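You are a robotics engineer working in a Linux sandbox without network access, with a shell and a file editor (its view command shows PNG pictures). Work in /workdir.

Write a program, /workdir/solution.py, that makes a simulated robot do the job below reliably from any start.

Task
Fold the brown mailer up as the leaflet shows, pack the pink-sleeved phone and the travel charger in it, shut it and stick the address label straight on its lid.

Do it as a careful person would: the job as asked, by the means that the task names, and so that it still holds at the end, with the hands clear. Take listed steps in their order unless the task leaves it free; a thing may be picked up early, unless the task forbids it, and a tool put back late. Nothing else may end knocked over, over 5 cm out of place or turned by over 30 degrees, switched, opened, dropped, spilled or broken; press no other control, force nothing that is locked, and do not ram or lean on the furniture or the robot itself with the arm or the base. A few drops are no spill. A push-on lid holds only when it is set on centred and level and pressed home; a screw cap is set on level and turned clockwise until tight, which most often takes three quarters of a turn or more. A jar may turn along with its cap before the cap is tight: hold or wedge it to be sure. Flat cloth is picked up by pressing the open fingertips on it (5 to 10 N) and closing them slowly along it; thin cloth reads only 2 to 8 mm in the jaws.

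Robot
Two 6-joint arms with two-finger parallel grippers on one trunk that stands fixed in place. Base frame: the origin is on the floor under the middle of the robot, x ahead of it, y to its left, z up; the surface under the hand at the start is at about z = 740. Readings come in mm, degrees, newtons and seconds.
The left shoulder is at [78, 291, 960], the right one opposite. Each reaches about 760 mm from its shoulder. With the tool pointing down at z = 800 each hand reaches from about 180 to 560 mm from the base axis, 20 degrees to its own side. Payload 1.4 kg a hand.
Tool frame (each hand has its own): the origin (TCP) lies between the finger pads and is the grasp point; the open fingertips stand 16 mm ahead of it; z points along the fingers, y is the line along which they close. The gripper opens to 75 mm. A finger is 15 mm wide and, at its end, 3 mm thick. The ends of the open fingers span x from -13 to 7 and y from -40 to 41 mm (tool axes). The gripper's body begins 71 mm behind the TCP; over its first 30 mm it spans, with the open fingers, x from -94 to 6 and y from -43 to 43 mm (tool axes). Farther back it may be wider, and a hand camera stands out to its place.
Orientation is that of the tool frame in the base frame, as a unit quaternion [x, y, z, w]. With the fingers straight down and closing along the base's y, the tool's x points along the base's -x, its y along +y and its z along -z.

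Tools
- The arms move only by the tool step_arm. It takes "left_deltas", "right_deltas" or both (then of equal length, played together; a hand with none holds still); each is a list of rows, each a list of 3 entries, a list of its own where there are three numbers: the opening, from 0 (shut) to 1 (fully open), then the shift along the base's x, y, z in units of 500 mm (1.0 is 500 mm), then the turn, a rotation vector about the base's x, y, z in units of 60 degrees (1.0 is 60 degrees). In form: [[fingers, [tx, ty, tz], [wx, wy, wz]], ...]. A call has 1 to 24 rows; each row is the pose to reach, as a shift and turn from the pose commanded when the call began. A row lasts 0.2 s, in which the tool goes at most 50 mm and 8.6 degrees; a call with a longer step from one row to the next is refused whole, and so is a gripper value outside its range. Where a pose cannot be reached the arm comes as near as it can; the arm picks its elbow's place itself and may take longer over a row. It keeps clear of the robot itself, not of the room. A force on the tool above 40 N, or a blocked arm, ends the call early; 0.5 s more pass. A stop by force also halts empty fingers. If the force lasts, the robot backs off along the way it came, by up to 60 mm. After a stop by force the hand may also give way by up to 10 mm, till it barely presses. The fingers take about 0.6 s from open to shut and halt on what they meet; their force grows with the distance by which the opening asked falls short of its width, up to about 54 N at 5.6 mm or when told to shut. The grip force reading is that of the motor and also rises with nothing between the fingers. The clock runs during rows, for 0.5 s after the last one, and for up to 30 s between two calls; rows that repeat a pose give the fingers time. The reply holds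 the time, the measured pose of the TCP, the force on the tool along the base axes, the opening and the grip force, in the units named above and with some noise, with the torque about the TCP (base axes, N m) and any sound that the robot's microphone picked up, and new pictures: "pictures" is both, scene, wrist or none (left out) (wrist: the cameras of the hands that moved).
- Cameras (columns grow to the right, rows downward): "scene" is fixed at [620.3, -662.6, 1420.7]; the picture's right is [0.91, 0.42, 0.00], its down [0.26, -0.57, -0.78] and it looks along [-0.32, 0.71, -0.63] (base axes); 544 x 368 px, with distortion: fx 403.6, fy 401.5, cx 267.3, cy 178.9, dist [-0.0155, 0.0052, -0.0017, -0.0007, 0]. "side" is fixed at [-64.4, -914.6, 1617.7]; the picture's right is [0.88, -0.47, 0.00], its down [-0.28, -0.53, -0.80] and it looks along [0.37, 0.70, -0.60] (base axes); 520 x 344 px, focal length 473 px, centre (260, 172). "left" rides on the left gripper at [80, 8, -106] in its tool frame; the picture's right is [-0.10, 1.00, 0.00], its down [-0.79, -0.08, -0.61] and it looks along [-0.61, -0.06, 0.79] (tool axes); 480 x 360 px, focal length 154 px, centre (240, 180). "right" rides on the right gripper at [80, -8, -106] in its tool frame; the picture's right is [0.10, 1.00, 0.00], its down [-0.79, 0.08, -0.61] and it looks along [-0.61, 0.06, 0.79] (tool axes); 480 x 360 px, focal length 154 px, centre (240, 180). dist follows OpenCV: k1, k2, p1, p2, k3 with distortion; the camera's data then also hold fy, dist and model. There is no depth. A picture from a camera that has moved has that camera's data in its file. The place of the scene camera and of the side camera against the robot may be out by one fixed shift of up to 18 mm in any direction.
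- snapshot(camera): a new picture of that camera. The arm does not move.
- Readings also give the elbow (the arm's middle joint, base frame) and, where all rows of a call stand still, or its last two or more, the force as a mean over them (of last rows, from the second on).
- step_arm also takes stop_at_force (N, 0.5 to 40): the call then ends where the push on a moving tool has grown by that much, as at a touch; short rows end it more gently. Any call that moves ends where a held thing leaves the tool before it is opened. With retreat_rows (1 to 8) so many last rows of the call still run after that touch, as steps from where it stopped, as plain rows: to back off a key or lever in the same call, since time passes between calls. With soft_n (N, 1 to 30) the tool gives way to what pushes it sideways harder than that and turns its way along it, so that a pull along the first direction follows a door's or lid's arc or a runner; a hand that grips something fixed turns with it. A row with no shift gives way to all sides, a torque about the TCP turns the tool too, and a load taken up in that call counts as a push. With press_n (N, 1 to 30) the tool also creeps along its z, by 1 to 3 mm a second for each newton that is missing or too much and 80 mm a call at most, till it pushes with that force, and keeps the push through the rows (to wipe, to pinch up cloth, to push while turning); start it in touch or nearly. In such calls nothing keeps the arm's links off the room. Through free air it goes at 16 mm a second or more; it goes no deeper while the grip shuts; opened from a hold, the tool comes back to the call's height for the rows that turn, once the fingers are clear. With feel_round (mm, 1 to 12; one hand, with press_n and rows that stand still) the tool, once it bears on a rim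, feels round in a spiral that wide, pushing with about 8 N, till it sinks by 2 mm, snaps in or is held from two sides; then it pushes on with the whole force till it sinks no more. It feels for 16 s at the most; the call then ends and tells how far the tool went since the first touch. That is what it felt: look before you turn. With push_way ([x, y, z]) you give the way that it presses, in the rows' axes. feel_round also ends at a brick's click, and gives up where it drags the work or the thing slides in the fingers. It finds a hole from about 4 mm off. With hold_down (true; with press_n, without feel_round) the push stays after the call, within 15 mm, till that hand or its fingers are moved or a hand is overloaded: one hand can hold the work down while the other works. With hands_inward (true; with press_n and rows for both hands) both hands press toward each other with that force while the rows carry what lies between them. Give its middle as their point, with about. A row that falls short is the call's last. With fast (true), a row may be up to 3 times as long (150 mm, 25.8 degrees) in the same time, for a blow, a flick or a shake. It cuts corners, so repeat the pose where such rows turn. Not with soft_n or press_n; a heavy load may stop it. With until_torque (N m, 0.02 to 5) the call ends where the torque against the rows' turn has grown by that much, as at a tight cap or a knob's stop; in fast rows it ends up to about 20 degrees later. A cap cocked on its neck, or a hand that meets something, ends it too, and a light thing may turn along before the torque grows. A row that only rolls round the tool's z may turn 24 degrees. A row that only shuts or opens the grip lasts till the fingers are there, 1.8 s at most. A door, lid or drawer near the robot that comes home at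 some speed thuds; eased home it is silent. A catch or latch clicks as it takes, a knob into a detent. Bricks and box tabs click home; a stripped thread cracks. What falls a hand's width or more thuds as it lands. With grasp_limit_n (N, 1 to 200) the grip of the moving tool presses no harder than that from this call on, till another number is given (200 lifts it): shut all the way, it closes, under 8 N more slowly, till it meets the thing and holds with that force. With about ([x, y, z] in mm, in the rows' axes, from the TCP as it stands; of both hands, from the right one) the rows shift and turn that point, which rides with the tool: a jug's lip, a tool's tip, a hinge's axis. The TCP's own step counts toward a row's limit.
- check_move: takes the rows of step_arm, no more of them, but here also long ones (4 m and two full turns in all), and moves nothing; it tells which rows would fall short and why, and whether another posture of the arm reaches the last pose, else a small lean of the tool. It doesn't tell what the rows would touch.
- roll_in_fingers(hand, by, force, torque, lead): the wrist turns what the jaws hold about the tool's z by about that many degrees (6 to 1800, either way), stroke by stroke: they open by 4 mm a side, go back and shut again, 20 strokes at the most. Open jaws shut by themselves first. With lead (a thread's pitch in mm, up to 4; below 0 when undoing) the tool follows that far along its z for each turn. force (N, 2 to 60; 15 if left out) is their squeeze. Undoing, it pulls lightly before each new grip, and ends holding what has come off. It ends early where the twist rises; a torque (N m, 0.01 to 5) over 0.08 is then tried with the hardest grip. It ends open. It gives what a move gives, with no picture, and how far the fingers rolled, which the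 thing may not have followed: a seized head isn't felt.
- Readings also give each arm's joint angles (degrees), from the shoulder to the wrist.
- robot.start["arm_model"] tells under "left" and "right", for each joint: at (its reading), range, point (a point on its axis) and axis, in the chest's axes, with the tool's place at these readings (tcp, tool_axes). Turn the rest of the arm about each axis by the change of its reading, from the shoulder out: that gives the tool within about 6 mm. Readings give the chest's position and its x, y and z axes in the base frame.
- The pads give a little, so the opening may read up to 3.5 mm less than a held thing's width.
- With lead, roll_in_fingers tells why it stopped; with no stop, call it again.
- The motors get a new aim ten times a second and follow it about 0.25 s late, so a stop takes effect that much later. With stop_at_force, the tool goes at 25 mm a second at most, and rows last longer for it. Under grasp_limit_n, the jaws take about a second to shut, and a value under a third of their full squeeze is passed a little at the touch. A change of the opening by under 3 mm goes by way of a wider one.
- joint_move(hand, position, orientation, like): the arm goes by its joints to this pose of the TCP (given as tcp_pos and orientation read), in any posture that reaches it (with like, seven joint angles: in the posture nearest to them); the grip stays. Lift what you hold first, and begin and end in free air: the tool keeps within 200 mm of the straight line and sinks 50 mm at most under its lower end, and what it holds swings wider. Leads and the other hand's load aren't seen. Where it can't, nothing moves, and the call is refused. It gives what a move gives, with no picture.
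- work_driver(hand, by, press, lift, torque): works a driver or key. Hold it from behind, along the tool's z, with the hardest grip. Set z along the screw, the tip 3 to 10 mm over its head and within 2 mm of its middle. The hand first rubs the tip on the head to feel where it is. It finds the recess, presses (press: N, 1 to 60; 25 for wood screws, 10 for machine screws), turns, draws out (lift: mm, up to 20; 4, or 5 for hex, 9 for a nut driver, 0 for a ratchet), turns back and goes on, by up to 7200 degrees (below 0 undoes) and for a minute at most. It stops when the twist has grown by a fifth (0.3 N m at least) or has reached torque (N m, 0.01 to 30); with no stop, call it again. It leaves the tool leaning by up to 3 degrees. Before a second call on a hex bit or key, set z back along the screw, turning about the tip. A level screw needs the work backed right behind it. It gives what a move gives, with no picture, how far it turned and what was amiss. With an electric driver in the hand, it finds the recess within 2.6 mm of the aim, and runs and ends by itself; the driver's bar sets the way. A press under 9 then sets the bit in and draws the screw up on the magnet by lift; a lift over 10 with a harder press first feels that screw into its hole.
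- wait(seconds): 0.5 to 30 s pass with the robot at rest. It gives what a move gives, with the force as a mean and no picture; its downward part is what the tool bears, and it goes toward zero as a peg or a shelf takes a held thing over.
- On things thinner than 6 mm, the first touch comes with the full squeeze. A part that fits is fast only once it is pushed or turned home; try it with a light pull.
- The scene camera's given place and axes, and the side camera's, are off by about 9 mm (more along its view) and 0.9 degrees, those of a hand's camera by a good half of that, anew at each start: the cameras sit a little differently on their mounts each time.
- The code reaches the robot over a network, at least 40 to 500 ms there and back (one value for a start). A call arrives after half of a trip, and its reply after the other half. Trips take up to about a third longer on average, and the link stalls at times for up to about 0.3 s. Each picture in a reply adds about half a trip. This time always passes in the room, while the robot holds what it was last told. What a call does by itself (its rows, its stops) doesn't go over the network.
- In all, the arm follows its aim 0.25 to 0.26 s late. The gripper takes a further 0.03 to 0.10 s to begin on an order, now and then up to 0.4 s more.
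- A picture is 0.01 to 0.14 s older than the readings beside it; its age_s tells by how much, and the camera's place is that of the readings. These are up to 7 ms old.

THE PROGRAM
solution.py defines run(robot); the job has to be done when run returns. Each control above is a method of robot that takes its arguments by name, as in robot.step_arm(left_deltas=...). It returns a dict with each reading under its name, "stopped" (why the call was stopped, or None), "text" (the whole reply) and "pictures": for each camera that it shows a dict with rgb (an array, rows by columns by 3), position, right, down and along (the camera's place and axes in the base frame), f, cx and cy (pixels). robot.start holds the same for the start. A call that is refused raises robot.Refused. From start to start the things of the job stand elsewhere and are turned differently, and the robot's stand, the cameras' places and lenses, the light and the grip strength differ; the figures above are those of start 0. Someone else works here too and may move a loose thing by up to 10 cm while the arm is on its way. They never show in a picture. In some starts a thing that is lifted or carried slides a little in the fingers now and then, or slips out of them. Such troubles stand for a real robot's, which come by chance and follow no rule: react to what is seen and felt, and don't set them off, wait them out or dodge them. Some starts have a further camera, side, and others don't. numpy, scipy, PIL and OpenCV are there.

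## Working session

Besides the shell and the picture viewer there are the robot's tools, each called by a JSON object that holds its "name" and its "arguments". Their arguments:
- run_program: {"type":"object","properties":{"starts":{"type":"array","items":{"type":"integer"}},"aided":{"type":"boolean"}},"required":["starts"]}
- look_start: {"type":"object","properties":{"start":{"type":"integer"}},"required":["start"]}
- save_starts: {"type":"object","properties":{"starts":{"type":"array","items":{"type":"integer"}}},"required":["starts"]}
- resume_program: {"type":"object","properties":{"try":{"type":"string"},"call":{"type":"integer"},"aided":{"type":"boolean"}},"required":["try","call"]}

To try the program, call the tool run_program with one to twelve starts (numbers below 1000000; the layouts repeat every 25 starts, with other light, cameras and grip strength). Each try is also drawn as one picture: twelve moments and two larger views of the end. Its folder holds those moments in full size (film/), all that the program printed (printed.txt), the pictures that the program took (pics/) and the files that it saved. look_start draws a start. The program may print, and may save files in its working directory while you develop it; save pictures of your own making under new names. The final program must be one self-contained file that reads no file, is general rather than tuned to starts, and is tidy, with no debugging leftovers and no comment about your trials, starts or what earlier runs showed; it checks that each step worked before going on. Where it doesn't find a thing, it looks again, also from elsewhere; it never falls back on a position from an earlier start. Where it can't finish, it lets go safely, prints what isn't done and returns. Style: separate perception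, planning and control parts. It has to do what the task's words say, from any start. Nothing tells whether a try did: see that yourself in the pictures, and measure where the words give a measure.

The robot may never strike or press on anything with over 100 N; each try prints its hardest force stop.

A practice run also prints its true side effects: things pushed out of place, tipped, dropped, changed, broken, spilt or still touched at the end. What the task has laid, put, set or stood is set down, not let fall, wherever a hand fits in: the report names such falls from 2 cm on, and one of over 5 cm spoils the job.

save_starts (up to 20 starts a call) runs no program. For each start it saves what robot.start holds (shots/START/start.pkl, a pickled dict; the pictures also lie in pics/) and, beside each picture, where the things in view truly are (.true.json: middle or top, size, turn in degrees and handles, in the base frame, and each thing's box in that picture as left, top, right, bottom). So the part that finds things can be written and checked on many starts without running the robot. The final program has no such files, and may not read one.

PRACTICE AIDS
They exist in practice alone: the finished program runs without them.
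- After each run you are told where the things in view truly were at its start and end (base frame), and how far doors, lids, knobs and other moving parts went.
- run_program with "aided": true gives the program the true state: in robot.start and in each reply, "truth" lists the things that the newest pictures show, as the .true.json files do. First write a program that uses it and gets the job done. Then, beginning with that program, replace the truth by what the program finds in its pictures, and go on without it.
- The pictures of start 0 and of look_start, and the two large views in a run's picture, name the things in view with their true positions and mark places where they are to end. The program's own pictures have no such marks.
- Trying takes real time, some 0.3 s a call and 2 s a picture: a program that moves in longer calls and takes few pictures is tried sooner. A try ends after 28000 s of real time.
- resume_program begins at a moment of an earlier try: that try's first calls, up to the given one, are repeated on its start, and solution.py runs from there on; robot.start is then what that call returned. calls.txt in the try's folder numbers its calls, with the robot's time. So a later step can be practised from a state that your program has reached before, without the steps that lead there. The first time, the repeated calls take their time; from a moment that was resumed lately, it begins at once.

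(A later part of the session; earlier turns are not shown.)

```bash
cd /workdir && ls && wc -l src/*.py
```

```text
cal.pkl
clear.py
col.py
dims.py
dry.py
dv.py
geo.py
guard.py
hull.py
lay.py
mk.py
mont.py
opt.py
pics
poses.pkl
rect.py
runs
shots
show_true.py
solution.py
sr.py
src
start0
summ.py
t1.py
t2.py
t3.py
t4.py
t5.py
t6.py
t7.py
t8.py
v
   91 src/00_head.py
   90 src/10_model.py
  213 src/20_see.py
  305 src/30_arm.py
   67 src/40_plan.py
  104 src/45_route.py
  274 src/50_job.py
   68 src/ctl0.py
   64 src/dev.py
   13 src/e1.py
   17 src/e2.py
   16 src/e3.py
   17 src/e4.py
   25 src/e5.py
   21 src/e6.py
   16 src/x1.py
   21 src/x10.py
   15 src/x11.py
   24 src/x12.py
   15 src/x13.py
   16 src/x14.py
    8 src/x15.py
    5 src/x16.py
    3 src/x17.py
   11 src/x18.py
    6 src/x19.py
   15 src/x2.py
   10 src/x20.py
   26 src/x21.py
   12 src/x3.py
   17 src/x4.py
   19 src/x5.py
    9 src/x6.py
   20 src/x7.py
   21 src/x8.py
   19 src/x9.py
 1693 total
```

```bash
cd /workdir && cat src/00_head.py src/10_model.py src/20_see.py
```

```text
"""Fold a roll-end mailer, pack a phone and a charger in it, shut it and label it.

Parts: geometry, the mailer's model, perception, arm control, planning, the job's steps.
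Units are mm and degrees. Poses are 4x4 matrices. The mailer's own frame has its origin on the
table under the middle of the base, u toward its right side wall, v toward the lid, z up.
"""
import re
from collections import namedtuple

import cv2
import numpy as np
from scipy.optimize import least_squares
from scipy.spatial.transform import Rotation

# ============================================================================ geometry

TABLE_Z = 740.0
HANDS = ("left", "right")
SIDE_HAND = {-1: "left", 1: "right"}


def sind(a):
    return np.sin(np.radians(a))


def cosd(a):
    return np.cos(np.radians(a))


def wrap(angle, period=360.0):
    return (angle + period / 2) % period - period / 2


def unit(v):
    v = np.asarray(v, float)
    return v / np.maximum(np.linalg.norm(v, axis=-1, keepdims=True), 1e-12)


def turn(vector):
    """Pose that turns by a rotation vector."""
    pose = np.eye(4)
    pose[:3, :3] = cv2.Rodrigues(np.radians(np.asarray(vector, float)))[0]
    return pose


def turn_of(pose):
    return np.degrees(cv2.Rodrigues(np.ascontiguousarray(pose[:3, :3]))[0][:, 0])


def rx(a):
    return turn((a, 0, 0))


def ry(a):
    return turn((0, a, 0))


def rz(a):
    return turn((0, 0, a))


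def shift(x, y, z):
    pose = np.eye(4)
    pose[:3, 3] = x, y, z
    return pose


def inv(pose):
    out = np.eye(4)
    out[:3, :3] = pose[:3, :3].T
    out[:3, 3] = -pose[:3, :3].T @ pose[:3, 3]
    return out


def apply(pose, points):
    return np.asarray(points, float) @ pose[:3, :3].T + pose[:3, 3]


def on_table(x, y, yaw):
    return shift(x, y, TABLE_Z) @ rz(yaw)


def yaw_of(pose):
    return np.degrees(np.arctan2(pose[1, 0], pose[0, 0]))


def nudge(error, about):
    """Pose change made of a shift error[:3] and a turn error[3:] about a point."""
    return shift(*(about + error[:3])) @ turn(error[3:]) @ shift(*-about)


# ============================================================================ the mailer's model

CARD = 3.0
HALF_U, HALF_V = 98.2, 56.5
WALL, WALL_TOP, INNER = 58.1, 6.8, 56.5
EAR_U, WING_U = 94.8, 87.0
LID, TUCK = 109.6, 53.0


class Panel:
    """One panel. In its frame x runs along its crease, y away from it, z out of its inner face."""

    def __init__(self, parent, origin, direction, outline, holes=()):
        self.parent = parent
        self.mount = shift(*origin, 0) @ rz(direction)
        outline = np.array(outline, float)
        if cv2.contourArea(outline.astype(np.float32), True) < 0:
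            outline = outline[::-1]
        self.outline = np.c_[outline, np.zeros(len(outline))]
        self.holes = [np.c_[h, np.zeros(len(h))] for h in holes]
        points, normals = [], []
        for ring in [self.outline] + self.holes:
            for a, b in zip(ring, np.roll(ring, -1, axis=0)):
                count = int(np.linalg.norm(b - a) / 5)
                for k in range(count):
                    points.append(a + (b - a) * (k + 1) / (count + 1))
                    normals.append(unit((b[1] - a[1], a[0] - b[0], 0)))
        self.points, self.normals = np.array(points), np.array(normals)


def mirrored(half):
    return list(half) + [(-x, y) for x, y in half[::-1]]


def build_panels():
    ear = [(3, 0), (4, 49), (7, 52), (39, 52), (54, 28), (56, 0)]
    wing = [(3.5, 0), (8, 12), (17, 24), (31, 36), (50, 48), (86, 48), (103.5, 0)]
    inner = [(55, 0), (51, INNER), (41, INNER), (39, INNER + 2.5), (21, INNER + 2.5), (19, INNER)]
    notch = [(11, WALL), (9.5, WALL - 5.5), (5.5, WALL - 9.5), (0.1, WALL - 11)]
    tuck = [(82, 0), (82, 33), (79.3, 43), (72, 50.3), (62, TUCK)]
    slots = [[(u - 2.3, v - 12), (u - 2.3, v + 12), (u + 2.3, v + 12), (u + 2.3, v - 12)]
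             for u in (-91.4, 91.4) for v in (-30, 30)]
    panels = {
        "base": Panel(None, (0, 0), 0, mirrored([(HALF_U, -HALF_V), (HALF_U, HALF_V)]), slots),
        "front": Panel("base", (0, -HALF_V), 180, mirrored([(EAR_U, 0), (EAR_U, WALL)] + notch)),
        "back": Panel("base", (0, HALF_V), 0, mirrored([(EAR_U, 0), (EAR_U, WALL)])),
        "lid": Panel("back", (0, WALL), 0, mirrored([(WING_U, 0), (WING_U, LID)])),
        "tuck": Panel("lid", (0, LID), 0, mirrored(tuck)),
    }
    for side in (-1, 1):
        def flap(parent, along, reach, outline):
            return Panel(parent, (along * reach, 0), -90 * along, [(-along * x, y) for x, y in outline])
        panels["front_ear", side] = flap("front", -side, EAR_U, ear)
        panels["back_ear", side] = flap("back", side, EAR_U, ear)
        panels["wing", side] = flap("lid", side, WING_U, wing)
        panels["outer", side] = Panel("base", (side * HALF_U, 0), -90 * side, mirrored([(58, 0), (58, WALL)]))
        panels["top", side] = Panel(("outer", side), (0, WALL), 0, mirrored([(55, 0), (55, WALL_TOP)]))
        panels["inner", side] = Panel(("top", side), (0, WALL_TOP), 0, mirrored(inner))
    return panels


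PANELS = build_panels()


class Mailer:
    """Where the mailer lies (x, y, yaw) and how far each crease is folded."""

    def __init__(self, place, folds=None):
        self.place = np.array(place, float)
        self.folds = {name: 0.0 for name in PANELS if name != "base"}
        self.folds.update(folds or {})

    def copy(self):
        return Mailer(self.place, self.folds)

    @property
    def pose(self):
        return on_table(*self.place)

    def frames(self, base=None):
        """Pose of each panel, with the mailer's own frame at `base`."""
        frames = {"base": (self.pose if base is None else base) @ shift(0, 0, CARD / 2)}
        for name, angle in self.folds.items():
            frames[name] = frames[PANELS[name].parent] @ PANELS[name].mount @ rx(angle)
        return frames

    def outlines(self):
        return [apply(frame, PANELS[name].outline) for name, frame in self.frames().items()]


# ============================================================================ perception

MAT_TINT = np.array([-0.52, -0.16])     # log(R/G), log(B/G) once grey is neutral
CARD_TINT = np.array([0.17, -0.26])
SEEN_FINGERTIPS = np.array([[6.9, -39.2, 16.0], [6.9, 39.2, 16.0]])    # open gripper, tool frame


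class View:
    """One picture with its camera's pose, and how much each pixel looks like card or mat."""

    def __init__(self, name, picture):
        self.name = name
        self.rgb = np.ascontiguousarray(picture["rgb"])
        self.height, self.width = self.rgb.shape[:2]
        self.focal = np.array([picture["f"], picture.get("fy", picture["f"])], float)
        self.centre = np.array([picture["cx"], picture["cy"]], float) - 0.5
        self.dist = np.array(picture.get("dist", np.zeros(5)), float)
        self.pose = shift(*picture["position"])
        axes = np.column_stack([picture["right"], picture["down"], picture["along"]])
        self.pose[:3, :3] = Rotation.from_matrix(axes).as_matrix()
        self.pivot = self.pose[:3, 3].copy()
        self.slack = np.array([12.0] * 3 + [0.9] * 3)
        self._classify()

    def _classify(self):
        smooth = cv2.GaussianBlur(self.rgb.astype(np.float32), (0, 0), 0.7) + 2
        tint = np.log(smooth[..., [0, 2]] / smooth[..., 1:2])
        green = (tint[..., 0] < -0.4) & (np.abs(tint[..., 1] + 0.15) < 0.2) & (smooth[..., 1] > 45)
        seen = green.sum() > 1500
        self.tint = tint - (np.median(tint[green], axis=0) - MAT_TINT if seen else (-0.05, 0.0))
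        self.light = smooth[..., 1] / (np.percentile(smooth[..., 1][green], 70) if seen else 125.0)
        self.red = self.rgb[..., 0].astype(np.float32)
        off_card = np.linalg.norm(self.tint - CARD_TINT, axis=-1)
        self.card = np.clip((0.24 - off_card) / 0.12, 0, 1).astype(np.float32)
        self.mat = np.clip((-0.17 - self.tint[..., 0]) / 0.16, 0, 1).astype(np.float32)
        self.grey = np.linalg.norm(self.tint, axis=-1) < 0.13
        self.backdrop = np.maximum(self.mat, self.grey & (self.light > 0.75)).astype(np.float32)

    def pixels(self, local):
        xy = local[..., :2] / np.maximum(local[..., 2:], 1e-3)
        if self.dist.any():
            k1, k2, p1, p2, k3 = self.dist
            x, y = np.moveaxis(np.clip(xy, -1.5, 1.5), -1, 0)
            r2 = x * x + y * y
            gain = 1 + r2 * (k1 + r2 * (k2 + r2 * k3))
            xy = np.stack([x * gain + 2 * p1 * x * y + p2 * (r2 + 2 * x * x),
                           y * gain + p1 * (r2 + 2 * y * y) + 2 * p2 * x * y], -1)
        return xy * self.focal + self.centre

    def project(self, points, pose=None):
        return self.pixels(apply(inv(self.pose if pose is None else pose), points))

    def sees(self, points, margin=2):
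        local = apply(inv(self.pose), points)
        px = self.pixels(local)
        return (local[..., 2] > 10) & (px >= margin).all(-1) & (px < np.array([self.width, self.height]) - margin - 1).all(-1)

    def onto_plane(self, pixels, z):
        """Where the rays through these pixels meet the level plane at height z."""
        matrix = np.array([[self.focal[0], 0, self.centre[0]], [0, self.focal[1], self.centre[1]], [0, 0, 1]])
        xy = cv2.undistortPoints(np.asarray(pixels, float).reshape(-1, 1, 2), matrix, self.dist)[:, 0]
        rays = np.c_[xy, np.ones(len(xy))] @ self.pose[:3, :3].T
        return self.pose[:3, 3] + rays * ((z - self.pose[2, 3]) / np.minimum(rays[:, 2:], -1e-3))

    def sample(self, image, pixels):
        pixels = np.clip(pixels, -1e4, 1e4).astype(np.float32)
        grid = pixels if pixels.ndim == 3 else pixels[None]
        values = cv2.remap(image.astype(np.float32), grid[..., 0], grid[..., 1], cv2.INTER_LINEAR)
        return values if pixels.ndim == 3 else values[0]

    def fill(self, mask, polygon, value=1):
        """Paint a polygon given in space, cut off at the camera."""
        local = apply(inv(self.pose), polygon)
        kept = []
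        for a, b in zip(local, np.roll(local, -1, axis=0)):
            if a[2] > 8:
                kept.append(a)
            if (a[2] > 8) != (b[2] > 8):
                kept.append(a + (b - a) * (8 - a[2]) / (b[2] - a[2]))
        if len(kept) > 2:
            cv2.fillPoly(mask, [np.round(self.pixels(np.array(kept)) * 16).astype(np.int32)], value, shift=4)

    def cover(self, mailer):
        """Mask of the pixels where the model puts card."""
        mask = np.zeros((self.height, self.width), np.uint8)
        for name, frame in mailer.frames().items():
            self.fill(mask, apply(frame, PANELS[name].outline))
            for hole in PANELS[name].holes:
                self.fill(mask, apply(frame, hole), 0)
        return mask


class Contour:
    """Points of the model's silhouette in one view, matched to the picture's edges."""

    def __init__(self, view, mailer, reach):
        self.view = view
        cover = view.cover(mailer)
        self.parts, pixels, normals = [], [], []
        for name, frame in mailer.frames().items():
            panel = PANELS[name]
            points = apply(frame, panel.points)
            outward = panel.normals @ frame[:3, :3].T
            px = view.project(points)
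            tangent = unit(view.project(points + np.cross(frame[:3, 2], outward)) - px)
            normal = tangent[:, ::-1] * (1, -1)
            normal *= np.sign(np.sum(normal * (view.project(points + outward) - px), -1, keepdims=True))
            keep = view.sees(points) & (view.sample(cover, px + 1.8 * normal) < 0.3)
            to_camera = unit(view.pose[:3, 3] - points)
            facing = to_camera @ frame[:3, 2]
            lit_rim = (np.sum(to_camera * outward, -1) > 0) & (outward[:, 2] > 0.5)
            local = panel.points + np.outer(np.sign(facing) * np.where(lit_rim, -1, 1), (0, 0, CARD / 2))
            self.parts.append((name, local[keep]))
            pixels.append(view.project(apply(frame, local[keep])))
            normals.append(normal[keep])
        self.normals = np.vstack(normals)
        self.edges, self.found = self._search(np.vstack(pixels), reach)

    def _search(self, pixels, reach):
        view, count = self.view, len(pixels)
        if count == 0:
            return pixels, np.zeros(0, bool)
        steps = np.arange(-reach - 4, reach + 5)
        line = pixels[:, None] + steps[None, :, None] * self.normals[:, None]
        card, back = view.sample(view.card, line), view.sample(view.backdrop, line)
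        score = (card[:, 1:-7] + card[:, 2:-6]) / 2 * np.maximum(back[:, 6:-2], back[:, 8:])
        steps = steps[4:-4]
        best = np.argmax(score * (1 - 0.4 * np.abs(steps) / reach), axis=1)
        found = score[np.arange(count), best] > 0.55
        fine = steps[best][:, None] + np.arange(-3, 3.01, 0.25)
        red = view.sample(view.red, pixels[:, None] + fine[..., None] * self.normals[:, None])
        drop = np.abs(red[:, 4:] - red[:, :-4])
        weight = np.maximum(drop - 0.7 * drop.max(1, keepdims=True), 0) + 1e-6
        offset = np.sum(weight * fine[:, 2:-2], 1) / weight.sum(1)
        return pixels + offset[:, None] * self.normals, found

    def points(self, frames):
        return np.vstack([apply(frames[name], local) for name, local in self.parts])

    def gaps(self, frames, pose):
        """Distance in pixels from each matched model point to its edge."""
        return np.sum((self.view.project(self.points(frames), pose) - self.edges) * self.normals, -1)[self.found]


class Fit:
    """Adjusts the mailer's place, its folds and the cameras' poses till the model lies on the pictures.

    place_slack, fold_slack and each view's slack are the expected errors of the starting values.
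    """

    def __init__(self, views, mailer, place_slack=(5, 5, 2), fold_slack=None, reaches=(20, 12, 7, 4, 3)):
        self.views, self.start = views, mailer
        self.names = list(fold_slack or {})
        self.poses = [view.pose for view in views]
        self.slack = np.concatenate([place_slack, [fold_slack[n] for n in self.names]] + [v.slack for v in views])
        self.slack = np.maximum(self.slack, 1e-3)
        state = np.zeros(len(self.slack))
        for reach in reaches:
            self._adopt(state)
            self.contours = [Contour(view, self.mailer, reach) for view in views]
            state = self._improve(state, max(0.6, reach / 5))
        self._adopt(state)
        gaps = self._gaps(state)
        self.inliers = int(np.sum(np.abs(gaps) < 1.5))
        self.share = self.inliers / max(len(gaps), 1)
        self.fold_doubt = dict(zip(self.names, self.doubt[3:]))

    def _unpack(self, state):
        mailer = self.start.copy()
        mailer.place += state[:3]
        for name, change in zip(self.names, state[3:]):
            mailer.folds[name] += change
        errors = state[3 + len(self.names):].reshape(-1, 6)
        return mailer, [nudge(e, v.pivot) @ pose for e, v, pose in zip(errors, self.views, self.poses)]

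    def _adopt(self, state):
        self.mailer, poses = self._unpack(state)
        for view, pose in zip(self.views, poses):
            view.pose = pose

    def _gaps(self, state):
        mailer, poses = self._unpack(state)
        frames = mailer.frames()
        return np.concatenate([c.gaps(frames, pose) for c, pose in zip(self.contours, poses)])

    def _improve(self, state, scale):
        gaps = self._gaps(state)
        slope = np.column_stack([(self._gaps(state + step) - gaps) / 0.05 for step in 0.05 * np.eye(len(state))])
        change = np.zeros(len(state))
        for width in scale * np.array([4, 3, 2, 1.5, 1, 1]):
            weight = 1 / (1 + ((gaps + slope @ change) / width) ** 2) ** 2 / (2.5 * scale) ** 2
            hessian = slope.T @ (slope * weight[:, None]) + np.diag(self.slack ** -2)
            change = -np.linalg.solve(hessian, slope.T @ (weight * gaps) + state / self.slack ** 2)
        self.covariance = np.linalg.inv(hessian)
        self.doubt = np.sqrt(np.diag(self.covariance))
        return state + change




def find_fingertips(views):
    """Pixels of both open fingertips: the dark spikes that stay put while the scene behind changes."""
    top, left, zoom = 120, 170, 6
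    grey = np.median([view.rgb[top:top + 80, left:left + 140].mean(-1) for view in views], axis=0)
    large = cv2.resize(grey.astype(np.float32), None, fx=zoom, fy=zoom, interpolation=cv2.INTER_CUBIC)
    dark = large < (np.percentile(grey[55:], 8) + np.median(grey[:25])) / 2
    labels = cv2.connectedComponents(dark.astype(np.uint8))[1]
    tips = []
    for half in np.split(labels[-1], 2):
        rows, columns = np.nonzero(labels == np.bincount(half[half > 0], minlength=1).argmax())
        end = rows < rows.min() + 1.5 * zoom
        tips.append(((columns[end].mean() + 0.5) / zoom - 0.5 + left, rows.min() / zoom - 0.5 + top))
    return np.array(tips)
```

```bash
cd /workdir && cat src/30_arm.py
```

```text
# ============================================================================ arm control

JOINTS = [0, 1, 3, 4, 5, 6]                                     # the third reading is a fixed joint
COMPLIANCE = np.array([0.72, 0.72, 0.72, 5.4, 5.4, 5.4])        # motor control, degrees per N m
FLEX = np.array([0.05, 0.05, 0.05, 0.75, 0.75, 0.75])           # beyond the motor, degrees per N m
SAG = np.array([0.0, 0.05, 0.05, 0.65, 1.3, 0.0])               # the same under the gripper's own weight
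FRICTION = np.array([0.18, 0.45, 0.42, 0.28, 0.3, 0.3])         # degrees by which a joint trails
TIP = shift(4.5, 0, 17.5)                                       # between the fingertips, in the tool frame
OPEN = 75.0
FAST, BRISK, SLOW = 40.0, 15.0, 5.0                             # mm per row

Stop = namedtuple("Stop", "pose gap step push", defaults=(None, FAST, (0, 0, 0)))
Stop.__doc__ = "A fingertip pose to reach, the opening, the pace, and the force (N) to exert there."


class Trouble(Exception):
    """A step did not go as planned."""


def raised(stop, height):
    return stop._replace(pose=shift(0, 0, height) @ stop.pose)


def backed(stop, distance):
    """The stop moved back along the fingers."""
    return stop._replace(pose=stop.pose @ shift(0, 0, -distance))


def blend(a, b, share):
    pose = turn(share * turn_of(b @ inv(a))) @ a
    pose[:3, 3] = a[:3, 3] + share * (b[:3, 3] - a[:3, 3])
    return pose


def difference(a, b):
    """Shift and turn that lead from pose b to pose a."""
    return np.concatenate([a[:3, 3] - b[:3, 3], turn_of(a @ inv(b))])


class Arm:
    """Kinematics of one arm, both as its motors read them and as calibrated."""

    SLACK = np.array([3.0] * 6 + [15, 15, 8, 0.4, 0.4, 1.5] + [4, 4, 4, 0.5, 0.5, 0.5])

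    def __init__(self, hand, start):
        model = start["arm_model"][hand]
        chest = shift(*start["chest position"])
        chest[:3, :3] = Rotation.from_matrix(np.transpose(start["chest axes"])).as_matrix()
        self.hand = hand
        self.zero = np.array(model["at"])[JOINTS]
        self.limits = np.array(model["range"])[JOINTS].T
        self.points = apply(chest, np.array(model["point"])[JOINTS])
        self.axes = unit(np.array(model["axis"])[JOINTS]) @ chest[:3, :3].T
        self.tool = shift(*model["tcp"])
        self.tool[:3, :3] = Rotation.from_matrix(np.transpose(model["tool_axes"])).as_matrix()
        self.tool = chest @ self.tool
        self.set_errors(np.zeros(18))

    def set_errors(self, errors):
        """Joint offsets, the error of the arm's foot and that of the camera's mount."""
        self.errors = errors
        self.foot = nudge(errors[6:12], self.points[0])
        self.mount = nudge(errors[12:], np.zeros(3))

    def chain(self, q):
        """Tool pose as read, with each joint's place and axis."""
        pose, points, axes = np.eye(4), np.empty((6, 3)), np.empty((6, 3))
        for k in range(6):
            points[k], axes[k] = pose[:3, :3] @ self.points[k] + pose[:3, 3], pose[:3, :3] @ self.axes[k]
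            step = turn(self.axes[k] * (q[k] - self.zero[k]))
            step[:3, 3] = self.points[k] - step[:3, :3] @ self.points[k]
            pose = pose @ step
        return pose @ self.tool, points, axes

    def levers(self, q):
        """Joint torques (N m) per newton on the fingertip, one row for each joint."""
        pose, points, axes = self.chain(q)
        return np.cross(axes, (pose @ TIP)[:3, 3] - points) / 1000

    def tip(self, q, load=0.0):
        """True fingertip pose at these motor angles, with `load` as outer torques on the joints."""
        pose, points, axes = self.chain(q)
        weight = np.cross(axes, apply(pose, (0, 0, -80)) - points)[:, 2] * -0.008
        return self.foot @ self.chain(q + self.errors[:6] + SAG * weight + FLEX * load)[0] @ TIP

    def camera(self, q, read, load=0.0):
        """True pose of the hand's camera, given its pose as read."""
        return self.tip(q, load) @ inv(self.chain(q)[0] @ TIP) @ read @ self.mount

    def solve(self, goal, q, forward=None):
        """Motor angles near q that give this fingertip pose, and how far they miss it."""
        forward = forward or self.tip
        for _ in range(25):
            miss = difference(goal, forward(q))
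            if np.abs(miss).max() < 0.05:
                break
            pose, points, axes = self.chain(q)
            slope = np.vstack([np.radians(np.cross(axes, (pose @ TIP)[:3, 3] - points)).T, axes.T])
            change = np.linalg.solve(slope.T @ slope + 0.002 * np.eye(6), slope.T @ miss)
            q = np.clip(q + change * min(1, 30 / np.abs(change).max()), *self.limits)
        return q, np.abs(miss).max()

    def reach(self, goal, q):
        """Like solve, but with the wrist free to turn the other way round."""
        seeds = [q] + [np.r_[q[:3], 30, 90, roll] for roll in (-90, 0, 90)]
        for seed in seeds:
            found, miss = self.solve(goal, seed)
            if miss < 1:
                break
        return found, miss

    def calibrate(self, sightings, fingertips):
        """Fit the errors to camera poses found in pictures and to the fingertips seen in them.

        A sighting is (motor angles, camera pose as read, view with the pose found, its covariance).
        """
        q, read, view, _ = sightings[0]
        nominal = inv(self.chain(q)[0]) @ read
        floor = np.diag([0.6 ** 2] * 3 + [0.2 ** 2] * 3)
        weights = [np.linalg.cholesky(np.linalg.inv(cover + floor)).T for *_, cover in sightings]

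        def misses(errors):
            self.set_errors(errors)
            out = []
            for (q, read, view, _), weight in zip(sightings, weights):
                change = view.pose @ inv(self.camera(q, read))
                out.append(weight @ np.concatenate([apply(change, view.pivot) - view.pivot, turn_of(change)]))
            return np.array(out)

        def residuals(errors):
            seen = misses(errors).ravel()
            tips = (view.project(SEEN_FINGERTIPS, nominal @ self.mount) - fingertips) / 0.5
            return np.concatenate([seen, tips.ravel(), errors / self.SLACK])

        errors = self.errors
        for loss in ("soft_l1", "cauchy"):
            errors = least_squares(residuals, errors, loss=loss, f_scale=2.0, x_scale=self.SLACK, ftol=1e-4).x
        return np.sqrt(np.mean(misses(errors) ** 2, axis=1))


class Hand:
    """What one arm was told and what it reads."""

    def __init__(self, name, start):
        self.name, self.arm = name, Arm(name, start)
        self.read(start)
        self.opening = self.gap
        self.forget_aim()

    def read(self, reply):
        pose = shift(*reply[f"{self.name}_tcp_pos"])
        pose[:3, :3] = Rotation.from_quat(reply[f"{self.name}_orientation"]).as_matrix()
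        q = np.array(reply[f"{self.name}_joint angles"])[JOINTS]
        self.q = self.arm.solve(pose @ TIP, q, lambda a: self.arm.chain(a)[0] @ TIP)[0]
        self.gap = reply[f"{self.name}_finger_gap"]

    def forget_aim(self):
        """Take the motors' aim to be where they stand."""
        self.aim, self.plan, self.lead, self.trim = self.q.copy(), self.q.copy(), np.zeros(6), np.zeros(6)
        self.goal, self.push = self.arm.tip(self.q), np.zeros(3)

    @property
    def load(self):
        """Outer torques on the joints."""
        return (self.q - self.aim + FRICTION * self.lead + self.trim) / COMPLIANCE

    @property
    def pose(self):
        return self.arm.tip(self.q, self.load)

    @property
    def place(self):
        return self.pose[:3, 3]

    @property
    def force(self):
        """Force that the fingertip exerts, from how far the joints trail their aim."""
        weight = COMPLIANCE / FRICTION
        return -np.linalg.lstsq(self.arm.levers(self.q) * weight[:, None], self.load * weight, rcond=None)[0]

    def rows(self, stops):
        """Aims and openings, row by row, that lead through these stops."""
        rows, goal, push, plan, lead, opening = [], self.goal, self.push, self.plan, self.lead, self.opening
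        if any(stop.step >= FAST for stop in stops):
            self.trim = np.zeros(6)
        for stop in stops:
            way = difference(stop.pose, goal)
            travel = np.linalg.norm(way[:3]) + 4 * np.linalg.norm(stop.push - push)
            count = int(max(1, np.ceil(travel / stop.step), np.ceil(np.linalg.norm(way[3:]) / 7)))
            for share in np.arange(1, count + 1) / count:
                force = push + share * (stop.push - push)
                torque = self.arm.levers(plan) @ force
                q, miss = self.arm.solve(blend(goal, stop.pose, share), plan, lambda a: self.arm.tip(a, -torque))
                if miss > 3:
                    raise Trouble(f"the {self.name} hand cannot reach {np.round(stop.pose[:3, 3])}")
                lead, plan = np.clip(lead + (q - plan) / 0.1, -1, 1), q
                aim = np.clip(q + FRICTION * lead + self.trim + COMPLIANCE * torque, *self.arm.limits)
                gap = opening if stop.gap is None else opening + share * (stop.gap - opening)
                last = rows[-1][0] if rows else self.aim
                leap = difference(self.arm.chain(aim)[0], self.arm.chain(last)[0])
                parts = int(max(np.linalg.norm(leap[:3]) / 48, np.linalg.norm(leap[3:]) / 8.3)) + 1
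                rows += [(last + (aim - last) * (k + 1) / parts, gap) for k in range(parts)]
            goal, push, opening = stop.pose, np.array(stop.push, float), rows[-1][1]
        return rows, (goal, push, plan, lead)

    def deltas(self, rows):
        start = self.arm.chain(self.aim)[0]
        ways = [difference(self.arm.chain(aim)[0], start) for aim, _ in rows]
        return [[float(np.clip(gap / OPEN, 0, 1)), (way[:3] / 500).tolist(), (way[3:] / 60).tolist()]
                for way, (_, gap) in zip(ways, rows)]


class Rig:
    """Both hands and the cameras."""

    def __init__(self, robot):
        self.robot = robot
        self.hands = {name: Hand(name, robot.start) for name in HANDS}
        self.heard = ""

    def __getitem__(self, name):
        return self.hands[name]

    def _take(self, reply):
        for hand in self.hands.values():
            hand.read(reply)
        self.heard += reply["text"]
        return reply

    def move(self, paths, carrying=False, **options):
        """Lead each hand named in `paths` through its stop or list of stops.

        The robot halts when something leaves the fingers. That is trouble only while carrying.
        """
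        plans = {name: self[name].rows([s] if isinstance(s, Stop) else s) for name, s in paths.items()}
        count, first = max(len(rows) for rows, _ in plans.values()), 0
        while first < count:
            part = {name: (rows + rows[-1:] * count)[first:min(first + 24, count)] for name, (rows, _) in plans.items()}
            deltas = {f"{name}_deltas": self[name].deltas(rows) for name, rows in part.items()}
            reply = self._take(self.robot.step_arm(**deltas, **options))
            for name, rows in part.items():
                self[name].aim, self[name].opening = rows[-1]
            lost = re.search(r"row (\d+).*held thing left", reply["text"])
            if lost and not carrying:
                for name in paths:
                    self[name].aim = self[name].q.copy()
                first = min(first + int(lost.group(1)), count - 1)
            elif reply["stopped"] or "short" in reply["text"] or "reach" in reply["text"]:
                for name in paths:
                    self[name].forget_aim()
                raise Trouble(reply["stopped"] or "a hand fell short of its goal")
            else:
                first += 24
        for name, (_, end) in plans.items():
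            hand = self[name]
            hand.goal, hand.push, hand.plan, hand.lead = end

    def anchor(self, name):
        """In free air: give the motors an aim that is known exactly."""
        hand = self[name]
        pose = hand.arm.chain(hand.q)[0]
        hand.forget_aim()
        self._take(self.robot.joint_move(hand=name, position=pose[:3, 3].tolist(),
                                         orientation=Rotation.from_matrix(pose[:3, :3]).as_quat().tolist()))

    def settle(self, *names, within=1.2):
        """In free air: make up for what the joints' friction left undone."""
        for _ in range(3):
            off = [self[name] for name in names if np.linalg.norm(self[name].place - self[name].goal[:3, 3]) > within]
            for hand in off:
                short = hand.plan - hand.q
                onward = (hand.aim - hand.q) * np.sign(short) > 0.6 * FRICTION
                needed = np.abs(short) > 0.06
                hand.trim = np.where(needed, np.where(onward, hand.trim + short, 0), hand.trim)
                hand.lead = np.where(needed & ~onward, np.sign(short), hand.lead)
            if off:
                self.move({hand.name: Stop(hand.goal, step=SLOW) for hand in off})

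    def trace(self, name, stops, limit=12.0):
        """Follow the stops one call at a time, each time adding the force that the work resists with.

        A stop's own push is kept as it is; the felt force is added across it only.
        """
        hand = self[name]
        for stop in stops:
            way = unit(stop.push)
            force = hand.force - way * (way @ hand.force)
            force *= min(1, limit / max(np.linalg.norm(force), 1e-6))
            self.move({name: stop._replace(push=force + stop.push)})

    def look(self, name):
        """A new picture of one camera, or None if the robot has no such camera."""
        try:
            picture = self.robot.snapshot(camera=name)["pictures"][name]
        except self.robot.Refused:
            return None
        view = View(name, picture)
        if name in HANDS:
            hand = self[name]
            view.read, view.q = view.pose, hand.q
            view.pose = hand.arm.camera(hand.q, view.read, hand.load)
            view.pivot, view.slack = hand.place, np.array([1.2] * 3 + [0.3] * 3)
        return view
```

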